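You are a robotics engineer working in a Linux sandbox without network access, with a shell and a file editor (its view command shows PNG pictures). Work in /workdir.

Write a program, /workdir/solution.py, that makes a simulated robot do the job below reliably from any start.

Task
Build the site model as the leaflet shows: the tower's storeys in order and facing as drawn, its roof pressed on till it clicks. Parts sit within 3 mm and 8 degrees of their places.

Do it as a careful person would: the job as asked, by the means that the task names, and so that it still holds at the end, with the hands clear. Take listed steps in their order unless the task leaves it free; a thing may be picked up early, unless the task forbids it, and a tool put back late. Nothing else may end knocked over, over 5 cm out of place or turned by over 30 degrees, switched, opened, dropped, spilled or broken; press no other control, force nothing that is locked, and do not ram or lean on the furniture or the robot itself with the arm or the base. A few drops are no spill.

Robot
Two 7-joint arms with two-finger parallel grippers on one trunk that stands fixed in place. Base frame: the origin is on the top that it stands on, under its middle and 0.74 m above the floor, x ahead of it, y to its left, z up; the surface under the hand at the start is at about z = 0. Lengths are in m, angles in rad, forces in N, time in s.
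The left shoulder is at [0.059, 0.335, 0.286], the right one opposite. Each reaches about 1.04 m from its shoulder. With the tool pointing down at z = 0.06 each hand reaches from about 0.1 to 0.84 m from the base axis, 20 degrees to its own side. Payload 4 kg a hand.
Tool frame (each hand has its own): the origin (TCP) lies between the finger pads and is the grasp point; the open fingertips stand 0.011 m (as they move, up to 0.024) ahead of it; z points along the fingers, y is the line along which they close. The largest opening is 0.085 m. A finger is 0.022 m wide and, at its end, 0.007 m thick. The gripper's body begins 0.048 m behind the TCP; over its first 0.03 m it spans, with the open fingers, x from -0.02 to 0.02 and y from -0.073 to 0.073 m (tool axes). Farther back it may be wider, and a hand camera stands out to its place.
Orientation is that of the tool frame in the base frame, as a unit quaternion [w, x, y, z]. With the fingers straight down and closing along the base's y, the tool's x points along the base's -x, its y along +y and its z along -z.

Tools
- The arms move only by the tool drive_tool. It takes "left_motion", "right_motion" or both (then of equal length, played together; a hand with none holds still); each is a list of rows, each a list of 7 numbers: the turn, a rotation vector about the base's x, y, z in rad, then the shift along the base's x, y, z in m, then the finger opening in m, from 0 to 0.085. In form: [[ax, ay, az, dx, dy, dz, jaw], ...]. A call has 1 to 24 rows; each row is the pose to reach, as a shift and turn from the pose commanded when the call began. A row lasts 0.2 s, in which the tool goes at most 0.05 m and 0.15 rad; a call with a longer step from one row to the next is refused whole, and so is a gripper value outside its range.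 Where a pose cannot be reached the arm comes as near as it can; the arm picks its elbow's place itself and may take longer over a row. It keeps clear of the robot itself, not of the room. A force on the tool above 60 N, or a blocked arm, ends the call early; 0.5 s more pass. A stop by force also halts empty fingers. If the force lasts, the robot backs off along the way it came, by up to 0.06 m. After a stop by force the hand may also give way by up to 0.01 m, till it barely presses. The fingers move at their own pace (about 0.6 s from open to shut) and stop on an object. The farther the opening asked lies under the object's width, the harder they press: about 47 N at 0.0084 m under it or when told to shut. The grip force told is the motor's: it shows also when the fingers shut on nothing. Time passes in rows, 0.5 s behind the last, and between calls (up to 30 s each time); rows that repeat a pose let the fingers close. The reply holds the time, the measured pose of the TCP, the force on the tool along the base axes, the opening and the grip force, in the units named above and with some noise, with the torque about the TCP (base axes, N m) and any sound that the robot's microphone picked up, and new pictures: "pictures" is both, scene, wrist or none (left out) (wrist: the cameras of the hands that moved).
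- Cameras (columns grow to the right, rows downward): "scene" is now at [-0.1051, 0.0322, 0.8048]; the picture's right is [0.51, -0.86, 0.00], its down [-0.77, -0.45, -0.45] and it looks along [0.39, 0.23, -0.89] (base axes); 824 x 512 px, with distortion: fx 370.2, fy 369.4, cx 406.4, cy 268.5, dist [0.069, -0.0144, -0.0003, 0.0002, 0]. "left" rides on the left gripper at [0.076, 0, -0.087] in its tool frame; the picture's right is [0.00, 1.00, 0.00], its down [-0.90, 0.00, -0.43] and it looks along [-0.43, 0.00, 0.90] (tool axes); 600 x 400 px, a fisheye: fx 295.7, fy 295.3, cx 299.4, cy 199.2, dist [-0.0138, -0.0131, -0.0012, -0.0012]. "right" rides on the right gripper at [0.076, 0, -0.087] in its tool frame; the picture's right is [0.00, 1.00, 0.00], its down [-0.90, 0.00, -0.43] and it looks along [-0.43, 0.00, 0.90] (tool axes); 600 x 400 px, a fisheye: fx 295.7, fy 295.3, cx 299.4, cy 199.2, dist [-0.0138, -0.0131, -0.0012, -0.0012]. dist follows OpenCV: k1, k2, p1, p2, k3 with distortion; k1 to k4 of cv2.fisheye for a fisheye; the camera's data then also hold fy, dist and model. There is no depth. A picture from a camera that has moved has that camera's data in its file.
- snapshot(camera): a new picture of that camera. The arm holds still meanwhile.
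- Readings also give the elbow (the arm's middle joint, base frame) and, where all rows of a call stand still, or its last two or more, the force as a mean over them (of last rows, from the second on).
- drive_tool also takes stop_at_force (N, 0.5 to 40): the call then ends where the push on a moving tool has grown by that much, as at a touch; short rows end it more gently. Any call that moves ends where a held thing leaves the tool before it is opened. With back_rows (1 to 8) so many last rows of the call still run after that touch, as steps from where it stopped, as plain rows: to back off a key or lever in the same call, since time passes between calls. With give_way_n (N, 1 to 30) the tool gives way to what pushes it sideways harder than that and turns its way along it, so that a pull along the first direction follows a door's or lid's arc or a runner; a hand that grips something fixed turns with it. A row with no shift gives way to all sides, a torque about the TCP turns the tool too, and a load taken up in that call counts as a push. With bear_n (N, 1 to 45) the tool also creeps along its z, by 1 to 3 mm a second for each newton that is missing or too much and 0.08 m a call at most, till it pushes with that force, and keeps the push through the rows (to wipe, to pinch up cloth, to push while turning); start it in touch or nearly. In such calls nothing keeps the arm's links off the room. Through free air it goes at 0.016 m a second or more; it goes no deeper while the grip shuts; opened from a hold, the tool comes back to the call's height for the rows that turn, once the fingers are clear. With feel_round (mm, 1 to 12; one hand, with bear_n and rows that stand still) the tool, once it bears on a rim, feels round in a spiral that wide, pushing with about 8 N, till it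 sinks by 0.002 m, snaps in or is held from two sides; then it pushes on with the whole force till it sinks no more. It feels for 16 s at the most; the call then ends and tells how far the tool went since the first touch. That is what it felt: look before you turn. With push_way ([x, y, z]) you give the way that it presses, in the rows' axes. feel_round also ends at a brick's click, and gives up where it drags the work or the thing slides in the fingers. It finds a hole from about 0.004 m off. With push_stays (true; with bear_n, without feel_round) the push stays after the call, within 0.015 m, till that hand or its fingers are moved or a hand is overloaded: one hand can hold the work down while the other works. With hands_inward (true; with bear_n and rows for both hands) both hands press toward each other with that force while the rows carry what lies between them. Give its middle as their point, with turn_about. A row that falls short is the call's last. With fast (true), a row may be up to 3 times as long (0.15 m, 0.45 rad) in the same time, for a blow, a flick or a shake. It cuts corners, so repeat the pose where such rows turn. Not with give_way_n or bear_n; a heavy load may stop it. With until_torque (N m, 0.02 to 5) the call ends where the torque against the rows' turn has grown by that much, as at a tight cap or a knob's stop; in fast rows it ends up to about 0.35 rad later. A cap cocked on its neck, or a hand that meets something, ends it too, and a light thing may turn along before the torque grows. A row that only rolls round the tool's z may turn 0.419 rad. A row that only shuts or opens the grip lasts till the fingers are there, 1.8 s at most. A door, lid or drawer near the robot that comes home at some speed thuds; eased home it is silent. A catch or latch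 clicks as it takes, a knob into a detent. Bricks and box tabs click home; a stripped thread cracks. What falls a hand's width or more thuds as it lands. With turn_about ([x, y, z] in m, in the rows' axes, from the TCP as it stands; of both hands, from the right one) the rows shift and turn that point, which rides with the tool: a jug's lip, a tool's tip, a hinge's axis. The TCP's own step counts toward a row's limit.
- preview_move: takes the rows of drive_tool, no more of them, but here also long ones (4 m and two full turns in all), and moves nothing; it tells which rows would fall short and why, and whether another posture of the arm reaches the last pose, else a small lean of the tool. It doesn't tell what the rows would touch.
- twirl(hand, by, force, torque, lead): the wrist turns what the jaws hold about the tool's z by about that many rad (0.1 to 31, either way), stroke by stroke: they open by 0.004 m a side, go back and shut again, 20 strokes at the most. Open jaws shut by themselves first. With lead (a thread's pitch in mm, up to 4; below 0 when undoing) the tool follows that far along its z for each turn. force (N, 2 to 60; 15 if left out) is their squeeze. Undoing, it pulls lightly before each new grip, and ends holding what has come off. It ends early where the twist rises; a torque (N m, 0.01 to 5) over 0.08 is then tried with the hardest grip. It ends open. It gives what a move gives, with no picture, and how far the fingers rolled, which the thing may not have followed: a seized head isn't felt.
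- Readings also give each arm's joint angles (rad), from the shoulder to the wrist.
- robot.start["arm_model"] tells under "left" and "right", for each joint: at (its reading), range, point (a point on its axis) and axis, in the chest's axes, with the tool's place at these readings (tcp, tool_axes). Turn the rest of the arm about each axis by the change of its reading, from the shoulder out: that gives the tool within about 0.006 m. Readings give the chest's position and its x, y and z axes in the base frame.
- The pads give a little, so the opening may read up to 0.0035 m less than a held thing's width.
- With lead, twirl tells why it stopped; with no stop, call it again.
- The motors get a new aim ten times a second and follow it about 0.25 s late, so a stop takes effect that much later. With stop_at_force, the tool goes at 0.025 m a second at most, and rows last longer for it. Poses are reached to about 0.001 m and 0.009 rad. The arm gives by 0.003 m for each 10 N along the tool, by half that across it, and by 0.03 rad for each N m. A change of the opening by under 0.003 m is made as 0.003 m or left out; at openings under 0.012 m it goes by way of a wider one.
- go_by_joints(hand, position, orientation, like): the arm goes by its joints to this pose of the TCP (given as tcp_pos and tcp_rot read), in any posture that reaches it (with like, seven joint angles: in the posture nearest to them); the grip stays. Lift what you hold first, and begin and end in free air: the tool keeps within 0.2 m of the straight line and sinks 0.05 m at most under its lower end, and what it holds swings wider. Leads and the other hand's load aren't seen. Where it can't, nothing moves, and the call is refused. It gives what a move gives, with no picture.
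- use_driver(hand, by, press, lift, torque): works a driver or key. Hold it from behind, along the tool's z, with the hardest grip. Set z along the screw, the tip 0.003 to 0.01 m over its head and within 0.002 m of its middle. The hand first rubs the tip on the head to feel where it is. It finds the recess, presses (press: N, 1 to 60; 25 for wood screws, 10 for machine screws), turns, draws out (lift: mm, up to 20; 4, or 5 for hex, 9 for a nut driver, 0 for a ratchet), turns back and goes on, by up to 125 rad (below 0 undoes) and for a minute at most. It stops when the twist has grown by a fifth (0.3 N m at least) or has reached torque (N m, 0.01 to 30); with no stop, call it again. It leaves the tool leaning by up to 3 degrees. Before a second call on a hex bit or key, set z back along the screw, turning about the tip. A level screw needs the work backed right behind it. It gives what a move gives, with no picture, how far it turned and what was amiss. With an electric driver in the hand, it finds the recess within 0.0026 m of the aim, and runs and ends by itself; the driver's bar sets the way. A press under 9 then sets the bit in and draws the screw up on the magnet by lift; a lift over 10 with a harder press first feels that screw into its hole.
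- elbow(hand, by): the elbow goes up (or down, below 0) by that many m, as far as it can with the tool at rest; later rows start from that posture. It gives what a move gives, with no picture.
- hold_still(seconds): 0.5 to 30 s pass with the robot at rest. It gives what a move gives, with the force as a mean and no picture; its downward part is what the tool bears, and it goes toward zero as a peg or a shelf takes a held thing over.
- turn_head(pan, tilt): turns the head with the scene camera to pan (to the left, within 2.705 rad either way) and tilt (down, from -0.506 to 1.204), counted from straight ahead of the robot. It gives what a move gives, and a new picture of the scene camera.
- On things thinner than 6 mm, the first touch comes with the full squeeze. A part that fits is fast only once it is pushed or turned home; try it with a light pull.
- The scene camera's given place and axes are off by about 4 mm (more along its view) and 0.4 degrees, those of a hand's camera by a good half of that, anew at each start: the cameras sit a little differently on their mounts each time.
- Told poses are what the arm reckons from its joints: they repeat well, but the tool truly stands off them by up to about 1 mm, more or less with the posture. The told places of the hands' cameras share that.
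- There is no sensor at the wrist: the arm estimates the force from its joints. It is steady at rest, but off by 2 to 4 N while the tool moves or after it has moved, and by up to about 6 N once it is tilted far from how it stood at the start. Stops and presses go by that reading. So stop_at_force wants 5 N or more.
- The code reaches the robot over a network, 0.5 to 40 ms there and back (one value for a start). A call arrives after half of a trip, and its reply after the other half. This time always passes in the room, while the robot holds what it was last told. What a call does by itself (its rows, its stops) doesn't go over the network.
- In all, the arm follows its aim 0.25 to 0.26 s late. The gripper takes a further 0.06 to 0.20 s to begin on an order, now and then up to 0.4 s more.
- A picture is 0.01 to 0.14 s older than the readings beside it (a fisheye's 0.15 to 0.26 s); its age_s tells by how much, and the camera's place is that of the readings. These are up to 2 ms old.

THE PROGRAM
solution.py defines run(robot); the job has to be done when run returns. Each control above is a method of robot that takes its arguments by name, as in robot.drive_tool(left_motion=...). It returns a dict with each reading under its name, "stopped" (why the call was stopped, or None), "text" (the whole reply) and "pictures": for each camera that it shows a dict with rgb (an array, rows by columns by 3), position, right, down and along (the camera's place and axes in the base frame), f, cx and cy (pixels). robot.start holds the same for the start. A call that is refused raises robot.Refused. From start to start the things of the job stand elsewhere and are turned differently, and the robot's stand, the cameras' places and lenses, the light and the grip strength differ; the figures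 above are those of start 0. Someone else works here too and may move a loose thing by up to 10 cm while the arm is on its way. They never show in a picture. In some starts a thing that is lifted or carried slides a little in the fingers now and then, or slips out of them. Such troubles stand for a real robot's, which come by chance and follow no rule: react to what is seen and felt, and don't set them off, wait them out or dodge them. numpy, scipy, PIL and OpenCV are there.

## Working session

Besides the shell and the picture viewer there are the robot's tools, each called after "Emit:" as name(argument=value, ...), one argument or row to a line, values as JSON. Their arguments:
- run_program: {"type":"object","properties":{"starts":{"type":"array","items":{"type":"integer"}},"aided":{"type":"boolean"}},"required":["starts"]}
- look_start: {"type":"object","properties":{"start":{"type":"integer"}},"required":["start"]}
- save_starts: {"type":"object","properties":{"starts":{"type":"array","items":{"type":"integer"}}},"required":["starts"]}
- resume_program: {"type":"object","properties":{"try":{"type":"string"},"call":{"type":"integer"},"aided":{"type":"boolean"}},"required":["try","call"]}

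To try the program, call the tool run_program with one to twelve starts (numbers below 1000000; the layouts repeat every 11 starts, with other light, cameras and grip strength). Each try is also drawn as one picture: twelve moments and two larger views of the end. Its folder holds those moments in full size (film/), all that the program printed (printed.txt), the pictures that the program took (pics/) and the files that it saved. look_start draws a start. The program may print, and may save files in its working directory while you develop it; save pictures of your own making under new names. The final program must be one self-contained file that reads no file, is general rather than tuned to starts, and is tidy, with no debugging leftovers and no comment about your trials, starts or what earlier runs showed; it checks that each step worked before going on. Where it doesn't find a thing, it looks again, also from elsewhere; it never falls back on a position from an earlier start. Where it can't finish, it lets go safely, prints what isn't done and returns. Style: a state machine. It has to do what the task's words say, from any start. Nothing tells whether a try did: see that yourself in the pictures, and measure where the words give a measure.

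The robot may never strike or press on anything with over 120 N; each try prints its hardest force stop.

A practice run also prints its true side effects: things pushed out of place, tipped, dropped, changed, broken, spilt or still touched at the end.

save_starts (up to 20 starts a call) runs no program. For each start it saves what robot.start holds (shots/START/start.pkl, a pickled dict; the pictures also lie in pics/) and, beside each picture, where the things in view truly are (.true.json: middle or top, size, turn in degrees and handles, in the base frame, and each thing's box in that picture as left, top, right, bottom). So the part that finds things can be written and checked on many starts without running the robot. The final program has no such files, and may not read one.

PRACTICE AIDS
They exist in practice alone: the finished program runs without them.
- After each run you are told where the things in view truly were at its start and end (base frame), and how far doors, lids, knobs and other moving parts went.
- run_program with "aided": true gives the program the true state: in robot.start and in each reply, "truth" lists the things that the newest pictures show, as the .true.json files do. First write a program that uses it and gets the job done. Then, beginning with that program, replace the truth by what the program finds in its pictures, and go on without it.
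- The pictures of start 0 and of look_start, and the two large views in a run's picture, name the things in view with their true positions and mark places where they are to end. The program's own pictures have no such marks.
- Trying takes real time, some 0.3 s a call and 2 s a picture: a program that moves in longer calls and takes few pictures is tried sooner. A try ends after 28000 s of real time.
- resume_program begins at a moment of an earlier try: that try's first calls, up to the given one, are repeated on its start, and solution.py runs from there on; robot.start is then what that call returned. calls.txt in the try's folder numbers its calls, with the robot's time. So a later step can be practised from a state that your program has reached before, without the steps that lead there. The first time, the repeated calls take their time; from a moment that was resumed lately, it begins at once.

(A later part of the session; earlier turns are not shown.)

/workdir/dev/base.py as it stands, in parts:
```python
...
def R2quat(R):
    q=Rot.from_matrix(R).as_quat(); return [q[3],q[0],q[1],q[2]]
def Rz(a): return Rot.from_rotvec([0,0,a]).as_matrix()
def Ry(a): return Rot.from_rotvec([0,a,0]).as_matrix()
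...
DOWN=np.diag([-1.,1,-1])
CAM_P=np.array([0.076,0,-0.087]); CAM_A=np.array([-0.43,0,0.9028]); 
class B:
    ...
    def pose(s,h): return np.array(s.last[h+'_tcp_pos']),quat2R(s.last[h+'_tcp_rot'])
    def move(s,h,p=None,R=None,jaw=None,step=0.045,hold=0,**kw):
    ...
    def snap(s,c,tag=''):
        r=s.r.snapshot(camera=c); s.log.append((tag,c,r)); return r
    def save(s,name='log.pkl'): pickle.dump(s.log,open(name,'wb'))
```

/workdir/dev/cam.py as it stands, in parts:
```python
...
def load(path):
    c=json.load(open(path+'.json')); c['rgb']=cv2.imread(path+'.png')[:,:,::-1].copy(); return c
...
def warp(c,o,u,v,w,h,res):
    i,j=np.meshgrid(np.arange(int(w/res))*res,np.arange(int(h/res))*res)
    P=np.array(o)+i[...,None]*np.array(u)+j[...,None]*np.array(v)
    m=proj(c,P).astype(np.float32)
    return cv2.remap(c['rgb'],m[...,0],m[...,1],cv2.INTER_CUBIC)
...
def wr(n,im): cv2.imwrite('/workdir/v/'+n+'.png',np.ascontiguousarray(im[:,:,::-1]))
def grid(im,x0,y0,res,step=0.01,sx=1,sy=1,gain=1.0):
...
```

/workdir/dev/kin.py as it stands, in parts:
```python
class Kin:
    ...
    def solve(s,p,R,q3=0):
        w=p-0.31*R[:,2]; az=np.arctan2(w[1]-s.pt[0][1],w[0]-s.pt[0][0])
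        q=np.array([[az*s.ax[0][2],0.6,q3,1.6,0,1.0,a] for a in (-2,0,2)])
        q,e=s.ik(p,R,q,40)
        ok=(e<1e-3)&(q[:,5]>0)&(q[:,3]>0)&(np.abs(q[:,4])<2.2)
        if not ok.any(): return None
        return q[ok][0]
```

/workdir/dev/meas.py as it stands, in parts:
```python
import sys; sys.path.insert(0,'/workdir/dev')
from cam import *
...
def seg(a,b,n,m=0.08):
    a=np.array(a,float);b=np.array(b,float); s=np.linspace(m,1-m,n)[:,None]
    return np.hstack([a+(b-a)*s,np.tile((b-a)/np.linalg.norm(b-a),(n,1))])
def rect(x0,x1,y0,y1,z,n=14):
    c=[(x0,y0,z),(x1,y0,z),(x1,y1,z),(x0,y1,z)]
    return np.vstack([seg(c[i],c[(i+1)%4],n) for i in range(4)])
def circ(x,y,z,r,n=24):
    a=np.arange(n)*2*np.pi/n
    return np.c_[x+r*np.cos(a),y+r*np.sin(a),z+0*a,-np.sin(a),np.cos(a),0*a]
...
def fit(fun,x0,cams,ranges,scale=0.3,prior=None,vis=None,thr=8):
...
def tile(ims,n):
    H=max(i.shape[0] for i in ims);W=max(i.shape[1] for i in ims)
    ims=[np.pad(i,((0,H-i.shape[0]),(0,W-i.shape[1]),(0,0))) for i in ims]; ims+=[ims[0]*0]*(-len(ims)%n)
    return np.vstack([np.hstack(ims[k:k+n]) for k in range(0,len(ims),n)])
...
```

View /workdir/v/a.png

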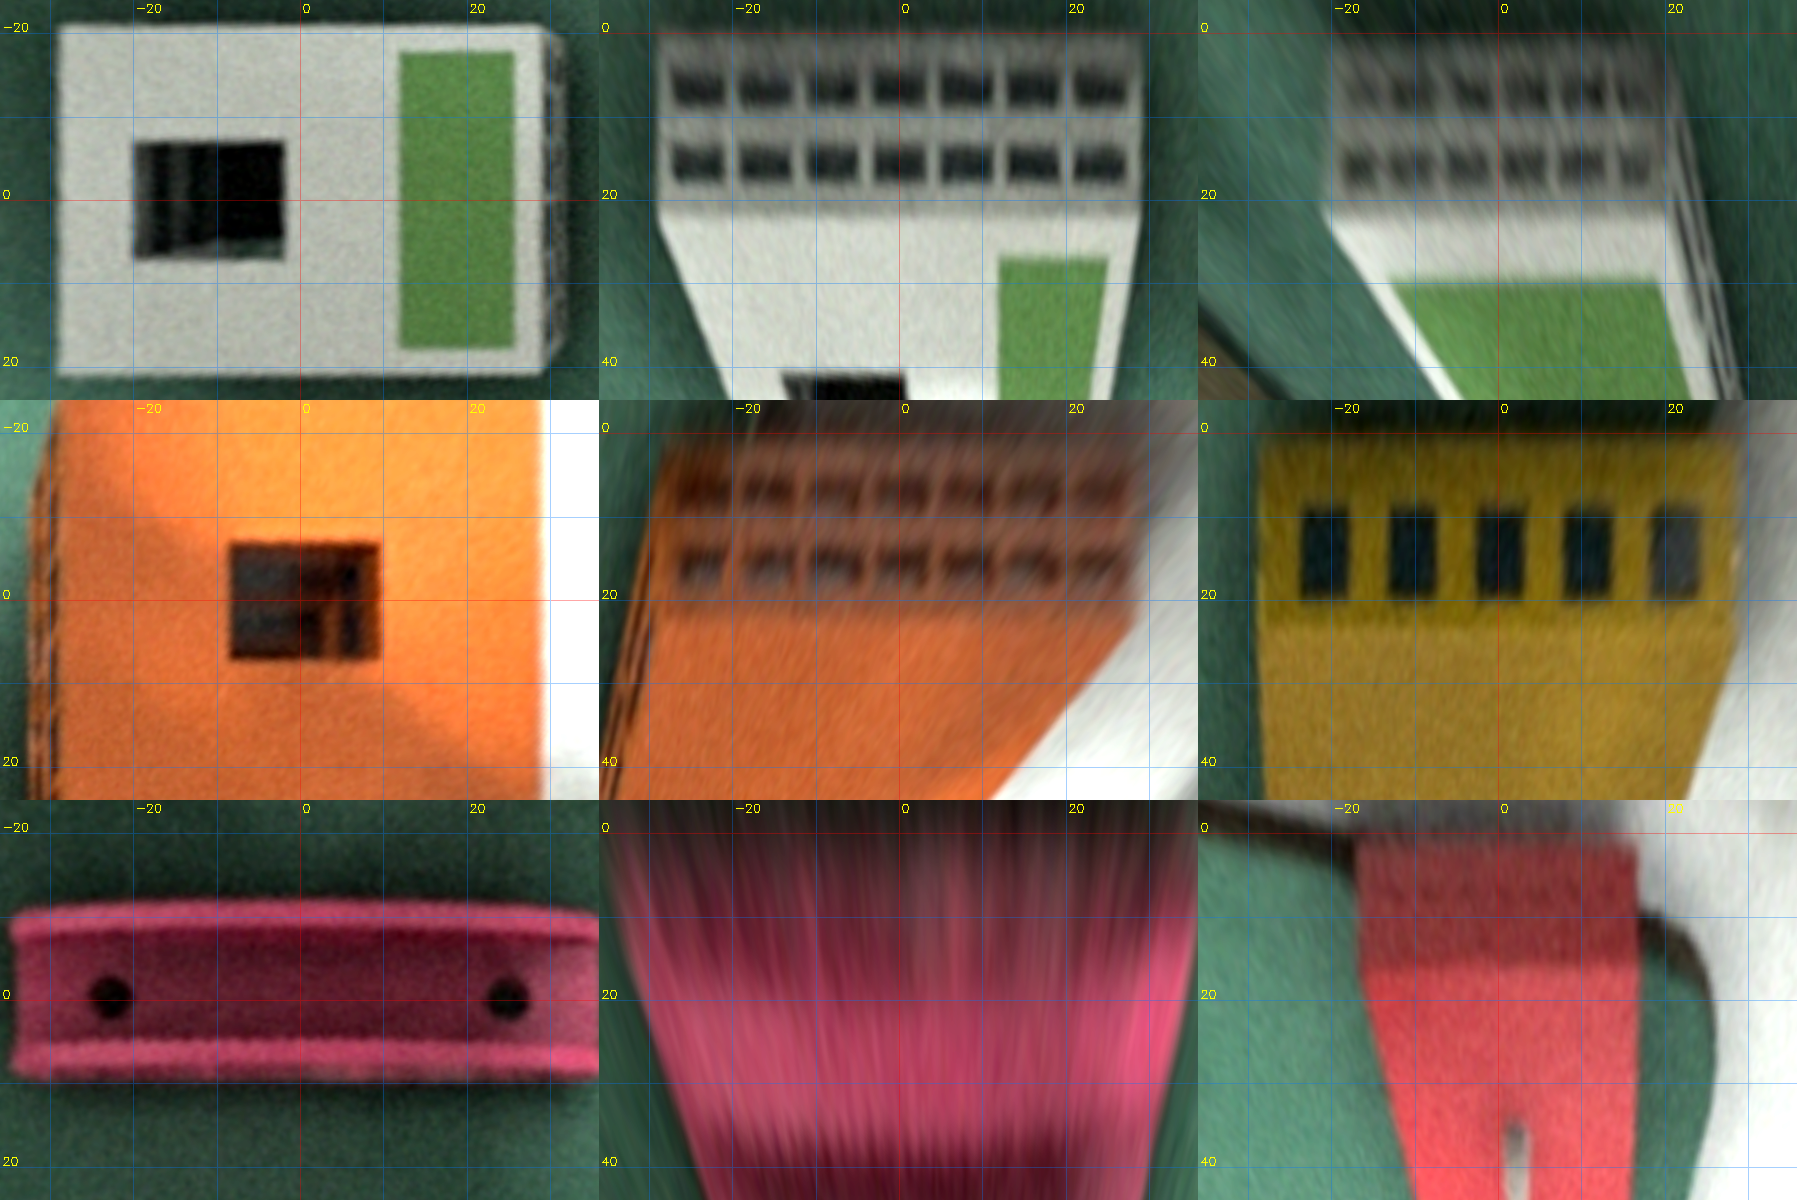

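Emit:
save_starts(
  starts=[20,31,42,53,64,75,86,97,108,119,21,22,23,24,25,26,27,28,29,30],
)

```text
shots/20: start.pkl, pics/000_scene.true.json, pics/000_right.true.json, pics/000_left.true.json
shots/31: start.pkl, pics/000_scene.true.json, pics/000_right.true.json, pics/000_left.true.json
shots/42: start.pkl, pics/000_scene.true.json, pics/000_right.true.json, pics/000_left.true.json
shots/53: start.pkl, pics/000_scene.true.json, pics/000_right.true.json, pics/000_left.true.json
shots/64: start.pkl, pics/000_scene.true.json, pics/000_right.true.json, pics/000_left.true.json
shots/75: start.pkl, pics/000_scene.true.json, pics/000_right.true.json, pics/000_left.true.json
shots/86: start.pkl, pics/000_scene.true.json, pics/000_right.true.json, pics/000_left.true.json
shots/97: start.pkl, pics/000_scene.true.json, pics/000_right.true.json, pics/000_left.true.json
shots/108: start.pkl, pics/000_scene.true.json, pics/000_right.true.json, pics/000_left.true.json
shots/119: start.pkl, pics/000_scene.true.json, pics/000_right.true.json, pics/000_left.true.json
shots/21: start.pkl, pics/000_scene.true.json, pics/000_right.true.json, pics/000_left.true.json
shots/22: start.pkl, pics/000_scene.true.json, pics/000_right.true.json, pics/000_left.true.json
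shots/23: start.pkl, pics/000_scene.true.json, pics/000_right.true.json, pics/000_left.true.json
shots/24: start.pkl, pics/000_scene.true.json, pics/000_right.true.json, pics/000_left.true.json
shots/25: start.pkl, pics/000_scene.true.json, pics/000_right.true.json, pics/000_left.true.json
shots/26: start.pkl, pics/000_scene.true.json, pics/000_right.true.json, pics/000_left.true.json
shots/27: start.pkl, pics/000_scene.true.json, pics/000_right.true.json, pics/000_left.true.json
shots/28: start.pkl, pics/000_scene.true.json, pics/000_right.true.json, pics/000_left.true.json
shots/29: start.pkl, pics/000_scene.true.json, pics/000_right.true.json, pics/000_left.true.json
shots/30: start.pkl, pics/000_scene.true.json, pics/000_right.true.json, pics/000_left.true.json
```

```bash
cd /workdir
sleep 5; cat > /tmp/a.py <<'EOF'
import sys; sys.path.insert(0,'/workdir/dev')
from meas import *
import os
ims=[]
for s in (9,20,31,42,53,64,75,86,97,108,119):
    ims.append(np.hstack([cv2.putText(load(f'shots/{s}/pics/000_{c}')['rgb'][:260,a:a+300].copy(),str(s),(5,20),0,0.7,(255,0,0),2) for c,a in (('right',290),('left',10))]))
wr('a',tile(ims,3))
EOF
python3 /tmp/a.py
```

```text
(no output)
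```

View /workdir/v/a.png

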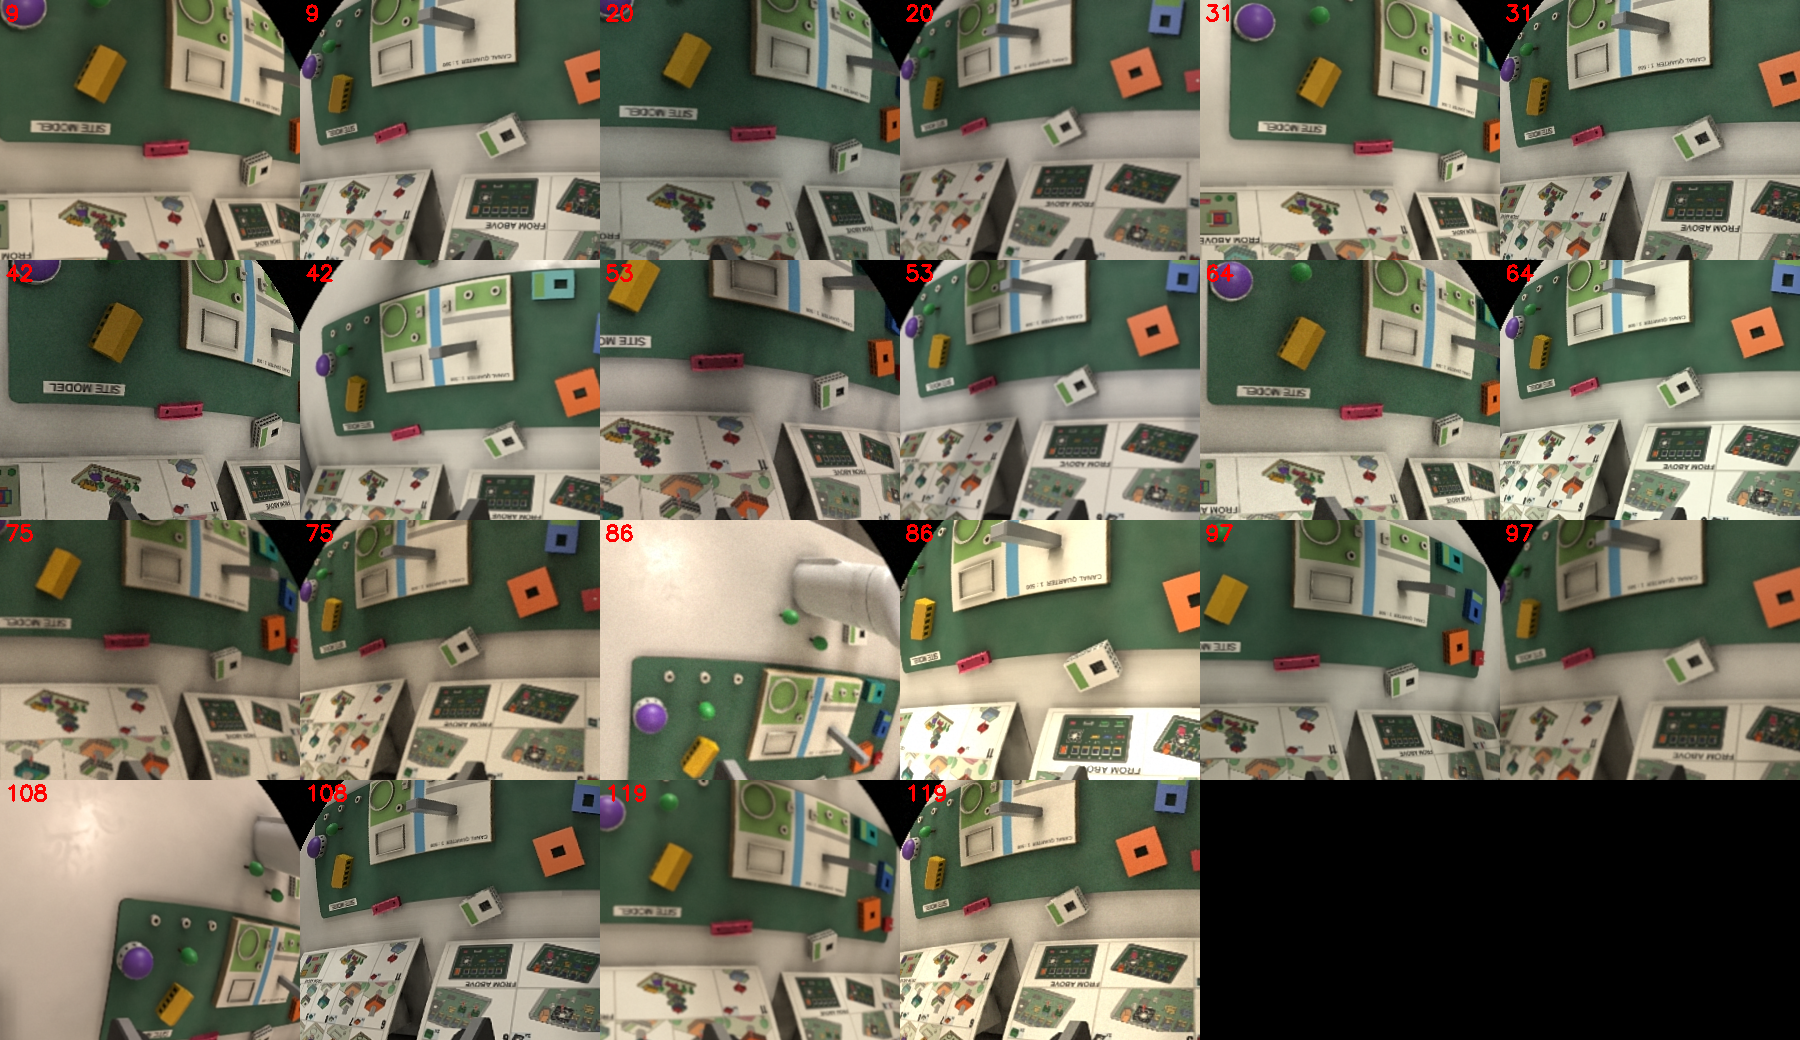

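```bash
cd /workdir; cat > dev/expl.py <<'EOF'
class X(B):
    def __init__(s,robot):
        B.__init__(s,robot); np.set_printoptions(precision=3,suppress=True,linewidth=150)
        s.K={h:Kin(robot.start['arm_model'][h],np.array(robot.start['chest position'])) for h in ('left','right')}
    def ok(s,h,p,R):
        q=s.K[h].solve(np.array(p),R)
        return None if q is None or q[3]>2.48 or q[5]<0.2 or q[5]>2.0 or abs(q[6])>2.9 else q
    def go(s,h,p,R):
        q=s.ok(h,p,R)
        if q is None: print('noik',h,p); return False
        try: s.last=s.r.go_by_joints(hand=h,position=[float(x) for x in p],orientation=[float(x) for x in R2quat(R)],like=q.tolist())
        except s.r.Refused as e: print('refused',p,q,e); return False
        return True
    def look(s,h,t,dist,yaw=0,pitch=0,tag=''):
        R=Rz(np.radians(yaw))@Ry(-np.radians(pitch))@DOWN
        p=np.array(t)-R@np.array([-0.2,0,0.98])*dist-R@CAM_P
        if s.go(h,p,R): s.last=s.r.hold_still(seconds=0.5); s.snap(h,tag); s.log.append(('pose',h,s.last))
EOF
cat dev/base.py dev/kin.py dev/expl.py > solution.py; cat >> solution.py <<'EOF'
def run(robot):
    b=X(robot); T=robot.start['truth']; h='right'
    b.go('left',[0.38,0.15,0.3],Rz(-1.57)@Ry(-0.6)@DOWN)
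    for name,w,z in (('teal storey block',0.042,0.034),('market hall',0.036,0.038),('planetarium dome',0.05,0.034),('foot bridge',0.018,0.035),('model tree',0.024,0.056),('tower roof',0.03,0.035)):
        o=[o for o in T if o['name']==name and o['centre'][0]>0.2][0]; c=o['centre']
        yaws=[o['yaw'],o['yaw']+180] if name not in('model tree','planetarium dome') else [135]
        yaws=[y for y in yaws if b.ok(h,[c[0],c[1],z],Rz(np.radians(y))@DOWN) is not None]
        R=Rz(np.radians(min(yaws,key=lambda y:abs(b.ok(h,[c[0],c[1],z],Rz(np.radians(y))@DOWN)[6]))))@DOWN
        b.go(h,[c[0],c[1],0.2],R); b.move(h,[c[0],c[1],0.1],R,jaw=w+0.02,hold=2); b.snap(h,'pre '+name); b.log.append(('pose',h,b.last))
        b.move(h,[c[0],c[1],z],R,step=0.02)
        r=b.move(h,jaw=w-0.004,hold=3); print(name,r['right_opening'],r['right_grip_force'],r['right_contact_force'])
        p=b.pose(h)[0]
        r=b.move(h,p+[0,0,0.05],R,hold=2); b.snap(h,'held '+name); b.log.append(('pose',h,b.last));print(r['right_opening'],r['right_grip_force'])
        b.move(h,p+[0,0,0.2],R)
        Q=np.array([0.38,-0.2,0.25]); RQ=np.array([[0,0,-1],[-1,0,0],[0,1,0]]).T
        if b.go(h,Q,RQ):
            for pitch,d in ((78,0.135),(40,0.14),(0,0.17)): b.look('left',Q+[0,0.025,0],d,-90,pitch,'side '+name)
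            b.go('left',[0.38,0.0,0.36],Rz(-1.57)@Ry(-0.6)@DOWN)
        b.go(h,p+[0,0,0.2],R); b.move(h,p+[0,0,0.01],R); r=b.move(h,p-[0,0,0.003],R,stop_at_force=6,step=0.003)
        if name=='model tree' or name=='foot bridge': print(r['text'])
        b.move(h,jaw=w+0.02,hold=3); b.move(h,p+[0,0,0.2],R,jaw=w+0.02)
    b.save()
EOF
```

```text
(no output)
```

Emit:
run_program(
  starts=[64],
  aided=true,
)

```text
start 64: the program crashed; ended at 12 s after 1 calls; force stops 0; side effects: none; picture: runs/007_start64/film.png
truly, at the start (base frame, m): orange storey block middle [0.388, -0.082, 0.019], turned -73.0 degrees; white storey block middle [0.118, -0.213, 0.011], turned -83.0 degrees; teal storey block middle [0.227, -0.119, 0.019], turned -90.0 degrees; white storey block middle [0.466, -0.207, 0.016], turned -69.0 degrees; blue storey block middle [0.302, -0.039, 0.019], turned 173.0 degrees; market hall middle [0.359, -0.512, 0.027], turned 155.0 degrees; planetarium dome middle [0.285, -0.601, 0.029], turned -47.0 degrees; foot bridge middle [0.447, -0.405, 0.017], turned 98.0 degrees; model tree middle [0.117, -0.394, 0.024], turned -21.0 degrees; model tree middle [0.15, -0.323, 0.024], turned 111.0 degrees; model tree middle [0.269, -0.52, 0.032], turned 107.0 degrees; tower roof middle [0.401, 0.006, 0.025], turned 100.0 degrees; site model leaflet middle [0.615, -0.547, 0.133], turned -89.0 degrees; control board leaflet middle [0.622, -0.075, 0.133], turned -90.0 degrees; collect tray middle [0.508, -0.92, 0.03], turned -90.0 degrees; site plate middle [0.286, -0.3, 0.077], turned -90.0 degrees
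truly, at the end (base frame, m): orange storey block middle [0.388, -0.082, 0.019], turned -73.0 degrees; white storey block middle [0.118, -0.213, 0.011], turned -83.0 degrees; teal storey block middle [0.227, -0.119, 0.019], turned -90.0 degrees; white storey block middle [0.466, -0.207, 0.016], turned -69.0 degrees; blue storey block middle [0.302, -0.039, 0.019], turned 173.0 degrees; market hall middle [0.359, -0.512, 0.027], turned 155.0 degrees; planetarium dome middle [0.285, -0.601, 0.029], turned -47.0 degrees; foot bridge middle [0.447, -0.405, 0.017], turned 98.0 degrees; model tree middle [0.117, -0.394, 0.024], turned -21.0 degrees; model tree middle [0.15, -0.323, 0.024], turned 111.0 degrees; model tree middle [0.269, -0.52, 0.032], turned 107.0 degrees; tower roof middle [0.401, 0.006, 0.025], turned 100.0 degrees; site model leaflet middle [0.615, -0.547, 0.133], turned -89.0 degrees; drop off tray middle [0.508, 0.32, 0.03], turned -90.0 degrees; control board leaflet middle [0.622, -0.075, 0.133], turned -90.0 degrees; collect tray middle [0.508, -0.92, 0.03], turned -90.0 degrees
Traceback (most recent call last):
  File "solution.py", line 91, in run
    R=Rz(np.radians(min(yaws,key=lambda y:abs(b.ok(h,[c[0],c[1],z],Rz(np.radians(y))@DOWN)[6]))))@DOWN
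                    ~~~^^^^^^^^^^^^^^^^^^^^^^^^^^^^^^^^^^^^^^^^^^^^^^^^^^^^^^^^^^^^^^^^^^^^^^^^
ValueError: min() iterable argument is empty
```

```bash
cd /workdir; sed -i "s/'teal storey block',0.042/'blue storey block',0.042/; s/q\[5\]<0.2 or/q[5]<0.05 or/" solution.py dev/expl.py
```

```text
(no output)
```

Emit:
run_program(
  starts=[64],
  aided=true,
)

```text
start 64: the program ran to its end; ended at 259 s after 137 calls; force stops 0; side effects: none; picture: runs/008_start64/film.png
truly, at the start (base frame, m): orange storey block middle [0.388, -0.082, 0.019], turned -73.0 degrees; white storey block middle [0.118, -0.213, 0.011], turned -83.0 degrees; teal storey block middle [0.227, -0.119, 0.019], turned -90.0 degrees; white storey block middle [0.466, -0.207, 0.016], turned -69.0 degrees; blue storey block middle [0.302, -0.039, 0.019], turned 173.0 degrees; market hall middle [0.359, -0.512, 0.027], turned 155.0 degrees; planetarium dome middle [0.285, -0.601, 0.029], turned -47.0 degrees; foot bridge middle [0.447, -0.405, 0.017], turned 98.0 degrees; model tree middle [0.117, -0.394, 0.024], turned -21.0 degrees; model tree middle [0.15, -0.323, 0.024], turned 111.0 degrees; model tree middle [0.269, -0.52, 0.032], turned 107.0 degrees; tower roof middle [0.401, 0.006, 0.025], turned 100.0 degrees; site model leaflet middle [0.615, -0.547, 0.133], turned -89.0 degrees; control board leaflet middle [0.622, -0.075, 0.133], turned -90.0 degrees; collect tray middle [0.508, -0.92, 0.03], turned -90.0 degrees; site plate middle [0.286, -0.3, 0.077], turned -90.0 degrees
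truly, at the end (base frame, m): orange storey block middle [0.388, -0.082, 0.019], turned -73.0 degrees; white storey block middle [0.111, -0.215, 0.011], turned -84.0 degrees; teal storey block middle [0.227, -0.119, 0.019], turned -90.0 degrees; white storey block middle [0.466, -0.208, 0.016], turned -69.0 degrees; blue storey block middle [0.303, -0.054, 0.019], turned 164.0 degrees; market hall middle [0.345, -0.558, 0.027], turned 149.0 degrees; planetarium dome middle [0.285, -0.601, 0.029], turned -47.0 degrees; foot bridge middle [0.447, -0.404, 0.017], turned 99.0 degrees; model tree middle [0.117, -0.394, 0.024], turned -21.0 degrees; model tree middle [0.15, -0.323, 0.024], turned 111.0 degrees; model tree middle [0.269, -0.52, 0.032], turned 107.0 degrees; tower roof middle [0.401, 0.006, 0.025], turned 100.0 degrees; model kit board middle [0.323, -0.3, 0.009], turned -90.0 degrees; site plate middle [0.246, -0.307, 0.077], turned -75.0 degrees; control board leaflet middle [0.622, -0.075, 0.133], turned -90.0 degrees
2.1, 0.5]
left_torque: [0.48, 0.26, -0.08]
left_opening: 0.0851
left_grip_force: 0.1
left_joint angles: [0.447, 0.127, 0.0, 1.73, -0.616, 1.084, -1.782]
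left_elbow: [0.1112, 0.312
short right [0.401 0.006 0.035] [ 0.392 -0.03   0.107] time: 221.5
left_tcp_pos: [0.3799, -0.0002, 0.3598]
left_tcp_rot: [0.21, 0.674, 0.677, -0.21]
left_contact_force: [2.2, -2.0, 0.5]
left_torque: [0.47, 0.25, -0.07]
left_opening: 0.0851
left_grip_force: 0.1
left_joint angles: [0.447, 0.127, 0.0, 1.73, -0.616, 1.084, -1.784]
left_elbow: [0.1112, 0.312
tower roof 0.0256 0.1 [0.5, -0.9, 0.7]
short right [ 0.392 -0.03   0.158] [ 0.392 -0.03   0.116] time: 224.2
left_tcp_pos: [0.38, -0.0001, 0.3598]
left_tcp_rot: [0.21, 0.674, 0.677, -0.21]
left_contact_force: [2.3, -2.1, 0.5]
left_torque: [0.47, 0.27, -0.08]
left_opening: 0.0851
left_grip_force: 0.1
left_joint angles: [0.447, 0.127, 0.0, 1.73, -0.616, 1.084, -1.782]
left_elbow: [0.1112, 0.312, 
0.0256 0.1
short right [ 0.392 -0.03   0.308] [ 0.392 -0.03   0.116] time: 225.0
left_tcp_pos: [0.3799, -0.0001, 0.3598]
left_tcp_rot: [0.21, 0.674, 0.677, -0.21]
left_contact_force: [2.2, -2.1, 0.4]
left_torque: [0.47, 0.26, -0.09]
left_opening: 0.0851
left_grip_force: 0.0
left_joint angles: [0.447, 0.127, 0.0, 1.73, -0.616, 1.084, -1.782]
left_elbow: [0.1112, 0.312
refused [ 0.392 -0.03   0.308] [ 0.733  0.339  0.     1.439 -0.     1.364  1.013] it found no way there; nothing moved
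short right [ 0.392 -0.03   0.118] [ 0.382 -0.168  0.225] time: 252.8
left_tcp_pos: [0.3801, 0.0002, 0.3601]
left_tcp_rot: [0.208, 0.675, 0.676, -0.208]
left_contact_force: [4.0, -3.6, 0.2]
left_torque: [0.65, 0.55, -0.52]
left_opening: 0.0851
left_grip_force: 0.1
left_joint angles: [0.452, 0.129, 0.002, 1.723, -0.609, 1.089, -1.787]
left_elbow: [0.1107, 0
short right [ 0.392 -0.03   0.105] [ 0.384 -0.167  0.225] time: 255.7
left_tcp_pos: [0.3802, 0.0002, 0.3601]
left_tcp_rot: [0.208, 0.675, 0.676, -0.208]
left_contact_force: [4.1, -2.9, -0.2]
left_torque: [0.56, 0.53, -0.51]
left_opening: 0.0851
left_grip_force: 0.1
left_joint angles: [0.452, 0.129, 0.002, 1.723, -0.609, 1.089, -1.787]
left_elbow: [0.1107, 
short right [ 0.392 -0.03   0.308] [ 0.384 -0.167  0.225] time: 258.6
left_tcp_pos: [0.3802, 0.0002, 0.3602]
left_tcp_rot: [0.208, 0.676, 0.676, -0.208]
left_contact_force: [4.1, -2.7, -0.2]
left_torque: [0.55, 0.54, -0.52]
left_opening: 0.0851
left_grip_force: 0.0
left_joint angles: [0.452, 0.129, 0.002, 1.723, -0.609, 1.089, -1.787]
left_elbow: [0.1107,
```

```bash
cd /workdir; grep -v '^left_\|^$\|^right_\|^chest' runs/008_start64/printed.txt | cut -c1-140 | head -40; cat > /tmp/a.py <<'EOF'
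import sys; sys.path.insert(0,'/workdir/dev')
from meas import *
L=pickle.load(open('runs/008_start64/log.pkl','rb'))
last={}
for i,(t,c,r) in enumerate(L):
    if t=='pose': continue
    for o in r.get('truth',[]):
        if o['name'] in('site plate','market hall','blue storey block'):
            v=(o['centre'],o['yaw'],o['tilt'])
            if last.get(o['name'])!=v: print(i,t,L[i+1][2]['time'],o['name'],v)
            last[o['name']]=v
ims=[cv2.putText(cv2.resize(r['pictures'][c]['rgb'][20:330,150:450],None,fx=1.2,fy=1.2,interpolation=cv2.INTER_CUBIC),str(i),(5,20),0,0.7,(255,0,0),2) for i,(t,c,r) in enumerate(L) if t!='pose']
wr('a',tile(ims,5))
EOF
python3 /tmp/a.py
```

```text
blue storey block 0.0419 19.0 [-0.5, -0.5, 1.6]
0.0419 19.5
refused [ 0.302 -0.039  0.234] [ 0.874  0.246  0.     1.824 -0.     1.072 -0.996] it found no way there; nothing moved
STOP stopped in row 5 (right hand): the force on the tool changed by as much as was asked; the commanded pose now lies on the row's line, as
short right [ 0.302 -0.039  0.031] [ 0.302 -0.039  0.034] time: 54.9
short right [ 0.302 -0.039  0.234] [ 0.302 -0.039  0.038] time: 57.4
market hall 0.036 19.2 [0.4, -0.8, 1.8]
STOP stopped in row 4 (right hand): the held thing left the tool; the commanded pose is now the measured one
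0.032 0.1
refused [ 0.359 -0.511  0.238] [-0.549  0.178  0.     1.898 -0.     1.066  0.113] it found no way there; nothing moved
short right [ 0.359 -0.511  0.048] [ 0.36  -0.511  0.051] time: 97.3
STOP stopped in row 4 (right hand): the force on the tool changed by as much as was asked; the commanded pose now lies on the row's line, as
short right [ 0.359 -0.511  0.035] [ 0.361 -0.512  0.048] time: 98.7
planetarium dome 0.0496 18.1 [1.3, 0.9, 0.8]
0.0496 18.0
refused [ 0.38 -0.2   0.25] [-0.514  0.859  0.     2.13  -1.062  1.646 -0.133] it found no way there; nothing moved
STOP stopped in row 5 (right hand): the force on the tool changed by as much as was asked; the commanded pose now lies on the row's line, as
short right [ 0.286 -0.601  0.031] [ 0.285 -0.601  0.034] time: 116.6
foot bridge 0.0179 19.5 [0.2, -0.7, 2.0]
0.0179 20.2
STOP stopped in row 3 (right hand): the force on the tool changed by as much as was asked; the commanded pose now lies on the row's line, as
short right [ 0.447 -0.405  0.032] [ 0.447 -0.405  0.043] time: 164.0
time: 164.0
right joints allow a turn about the tool's z of: [2.967, -5.411]
stopped in row 3 (right hand): the force on the tool changed by as much as was asked; the commanded pose now lies on the row's line, as far 
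model tree 0.024 18.7 [0.1, 0.9, 0.2]
0.024 18.4
STOP stopped in row 5 (right hand): the force on the tool changed by as much as was asked; the commanded pose now lies on the row's line, as
short right [ 0.269 -0.52   0.053] [ 0.269 -0.52   0.056] time: 211.6
time: 211.6
right joints allow a turn about the tool's z of: [4.363, -4.363]
stopped in row 5 (right hand): the force on the tool changed by as much as was asked; the commanded pose now lies on the row's line, as far 
refused [0.401, 0.006, 0.2] [0.776 0.497 0.    1.558 0.    1.087 0.97 ] it found no way there; nothing moved
short right [0.401 0.006 0.1  ] [ 0.392 -0.032  0.111] time: 220.0
short right [0.401 0.006 0.035] [ 0.392 -0.03   0.107] time: 221.5
tower roof 0.0256 0.1 [0.5, -0.9, 0.7]
short right [ 0.392 -0.03   0.158] [ 0.392 -0.03   0.116] time: 224.2
0.0256 0.1
short right [ 0.392 -0.03   0.308] [ 0.392 -0.03   0.116] time: 225.0
refused [ 0.392 -0.03   0.308] [ 0.733  0.339  0.     1.439 -0.     1.364  1.013] it found no way there; nothing moved
0 pre blue storey block 17.8 blue storey block ([0.302, -0.039, 0.019], 173.0, 0)
0 pre blue storey block 17.8 market hall ([0.359, -0.512, 0.027], 155.0, 0)
0 pre blue storey block 17.8 site plate ([0.286, -0.3, 0.077], -90.0, 0)
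2 held blue storey block 22.3 blue storey block ([0.302, -0.038, 0.069], 174.0, 0)
4 side blue storey block 33.6 blue storey block ([0.38, -0.185, 0.25], -165.0, 90)
6 side blue storey block 39.6 blue storey block ([0.38, -0.185, 0.25], -156.0, 90)
8 side blue storey block 44.6 blue storey block ([0.38, -0.185, 0.25], -155.0, 90)
10 pre market hall 63.4 blue storey block ([0.304, -0.054, 0.019], 164.0, 0)
20 pre planetarium dome 106.5 market hall ([0.342, -0.562, 0.027], 155.0, 0)
22 held planetarium dome 111.1 market hall ([0.345, -0.558, 0.027], 149.0, 0)
48 side tower roof 235.8 blue storey block ([0.303, -0.054, 0.019], 164.0, 0)
48 side tower roof 235.8 site plate ([0.246, -0.307, 0.077], -75.0, 0)
```

View /workdir/v/a.png

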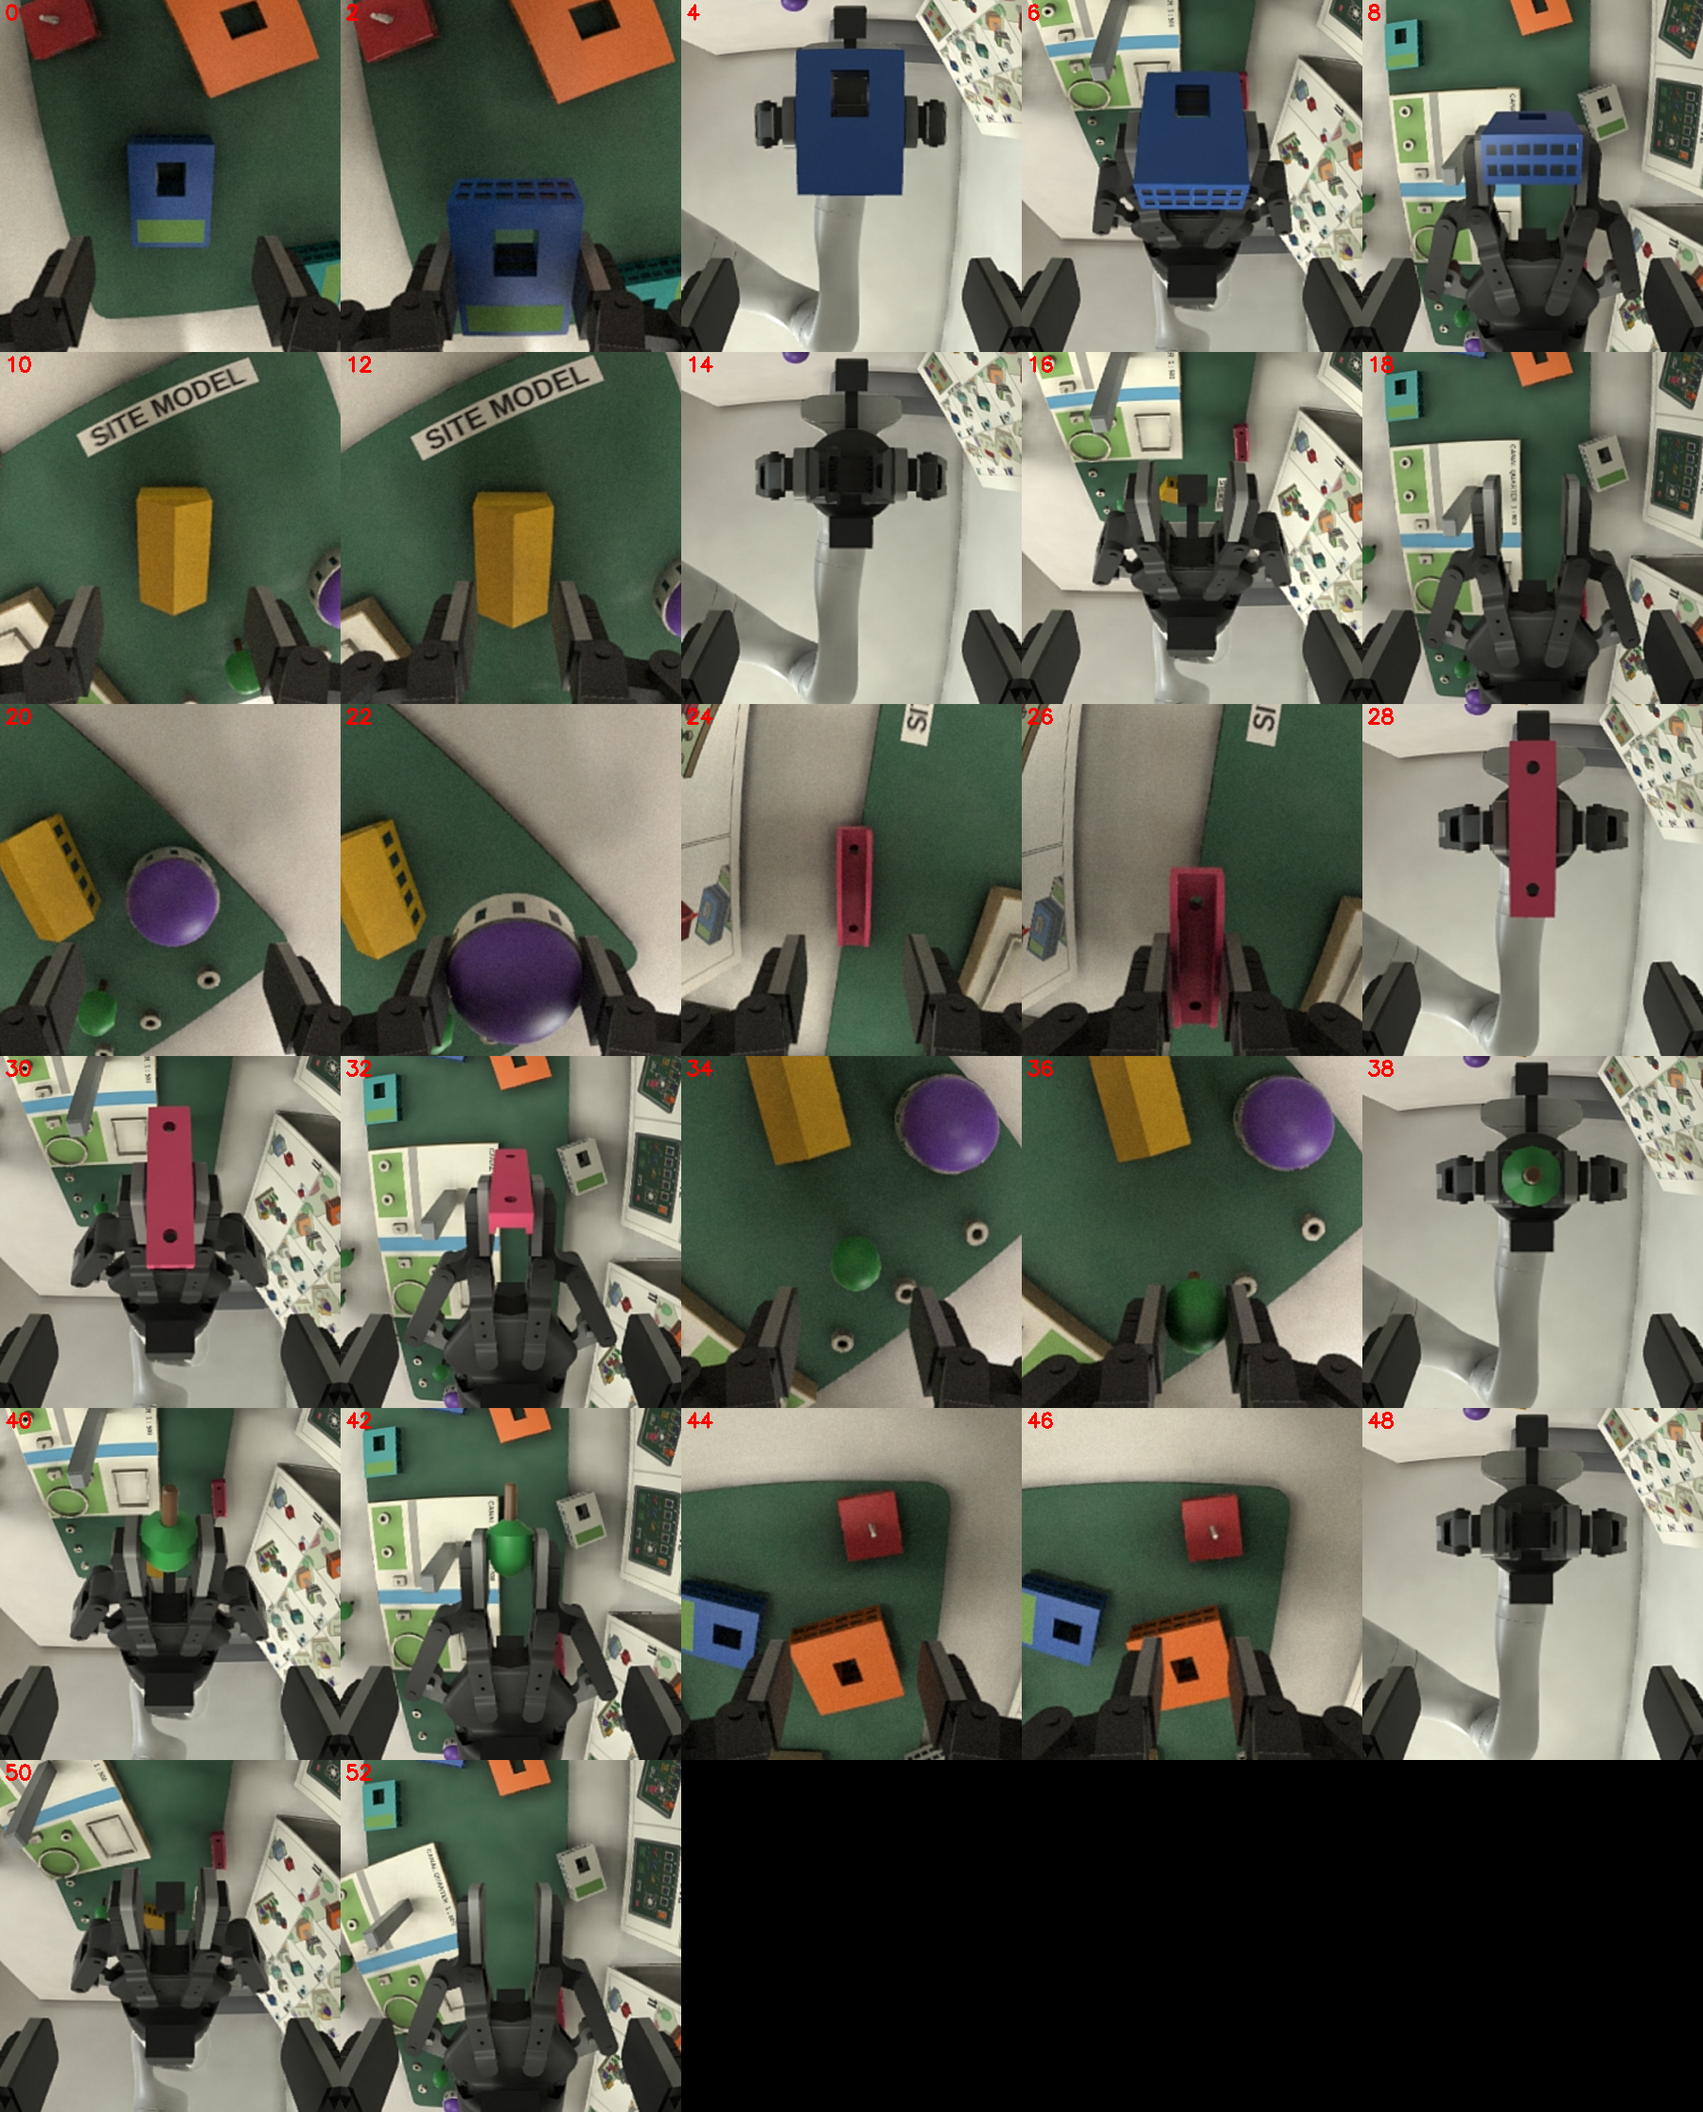

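```bash
cd /workdir
cat > /tmp/a.py <<'EOF'
import sys; sys.path.insert(0,'/workdir/dev')
from meas import *
L=pickle.load(open('runs/008_start64/log.pkl','rb'))
print(L[3][2]['text'][-400:])
def cam(i): return L[i][2]['pictures'][L[i][1]]
RQ=np.array([[0,0,-1],[-1,0,0],[0,1,0]]).T
def rel(c,R,t):
    d=dict(c); d['position']=R.T@(c['position']-np.array(t))
    for a in ('right','down','along'): d[a]=R.T@c[a]
    return d
Rp=RQ@np.diag([-1,1,-1])
def fitone(c,f,x0,rg=[8,5,3,2,1.5],prior=None):
    def fun(x,k):
        E=f(x[6:]); R=Rot.from_rotvec(x[3:6]*1e-2).as_matrix(); return c,(E[:,:3]@R.T+x[:3])*1e-3,E[:,3:]@R.T
    x,m,_=fit(fun,np.r_[np.zeros(6),x0],[c],rg,prior=prior); print(x,'%.2f'%m)
    return rel(c,Rot.from_rotvec(x[3:6]*1e-2).as_matrix(),x[:3]*1e-3)
ims=[]
for i in (4,6):
    c=fitone(rel(cam(i),Rp,[.38,-.174,.25]),lambda x:np.vstack([rect(-29,29,-21,21,0),rect(x[0],x[1],-x[2],x[2],0)]),[-20,-2,7],prior=0.05)
c=fitone(rel(cam(8),Rp,[.38,-.174,.25]),lambda x:np.vstack([rect(-29,29,-21,21,0),seg((29,-21,22),(29,21,22),10),seg((29,-21,0),(29,-21,22),10),seg((29,21,0),(29,21,22),10)]),[],prior=0.05)
r=0.0001
ims.append(grid(warp(c,[0.029,-0.025,-0.005],[0,1,0],[0,0,1],0.05,0.055,r),-0.025,-0.005,r))
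for i in (28,30,32):
    c=fitone(rel(cam(i),Rp,[.38,-.173,.25]),lambda x:np.vstack([rect(-35,35,-9,9,0),circ(x[0],0,0,x[1]),circ(-x[0],0,0,x[1])]),[24,2.5],prior=0.05)
ims.append(grid(warp(c,[0.035,-0.025,-0.005],[0,1,0],[0,0,1],0.05,0.055,r),-0.025,-0.005,r))
for i in (42,40):
    c=rel(cam(i),Rp,[.38,-.152,.25])
    ims.append(grid(warp(c,[0,-0.02,-0.005],[0,1,0],[0,0,1],0.04,0.055,r),-0.02,-0.005,r,gain=1.3))
c=rel(cam(38),Rp,[.38,-.152,.25])
ims.append(grid(warp(c,[-0.02,-0.02,0],[0,1,0],[1,0,0],0.04,0.04,r),-0.02,-0.02,r,gain=1.3))
s=cam(8)['rgb']
ims.append(cv2.resize(cam(50)['rgb'][20:130,130:230],None,fx=5,fy=5,interpolation=cv2.INTER_CUBIC))
ims.append(cv2.resize(cam(6)['rgb'][20:130,170:270],None,fx=5,fy=5,interpolation=cv2.INTER_CUBIC))
wr('a',tile(ims,4)[:,:1900])
EOF
python3 /tmp/a.py
```

```text
]
right_mean force: [-0.59, 0.25, -0.23]
right_torque: [-0.04, -0.22, -0.03]
right_opening: 0.0419
right_grip_force: 19.5
right_joint angles: [0.874, 0.503, -0.002, 2.046, 0.003, 0.592, -1.0]
right_elbow: [0.1942, -0.1779, 0.655]
right joints allow a turn about the tool's z of: [3.142, -5.236]
chest position: [0.0001, -0.0001, 0.2857]
chest axes: [[1.0, 0.0, 0.0], [0.0, 1.0, 0.0], [0.0, 0.0, 1.0]]
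[  0.29   1.03  -4.31   0.34  -0.25   0.58 -20.43  -1.75   7.32] 0.07
[  2.56   0.75  -3.27   0.71  -0.78   0.64 -20.37  -2.59   7.24] 0.10
[ 4.27  0.64 -1.16  0.63 -0.16  0.69] 0.07
[ 1.33  0.81 -4.57  2.1   0.12 -0.19 23.93  2.64] 0.08
[-1.81  0.02  0.62 -6.33 11.27  2.93 29.06  0.  ] 0.14
[ 8.36  1.14 -2.14  7.48 -7.45  2.3  34.4   0.03] 0.08
```

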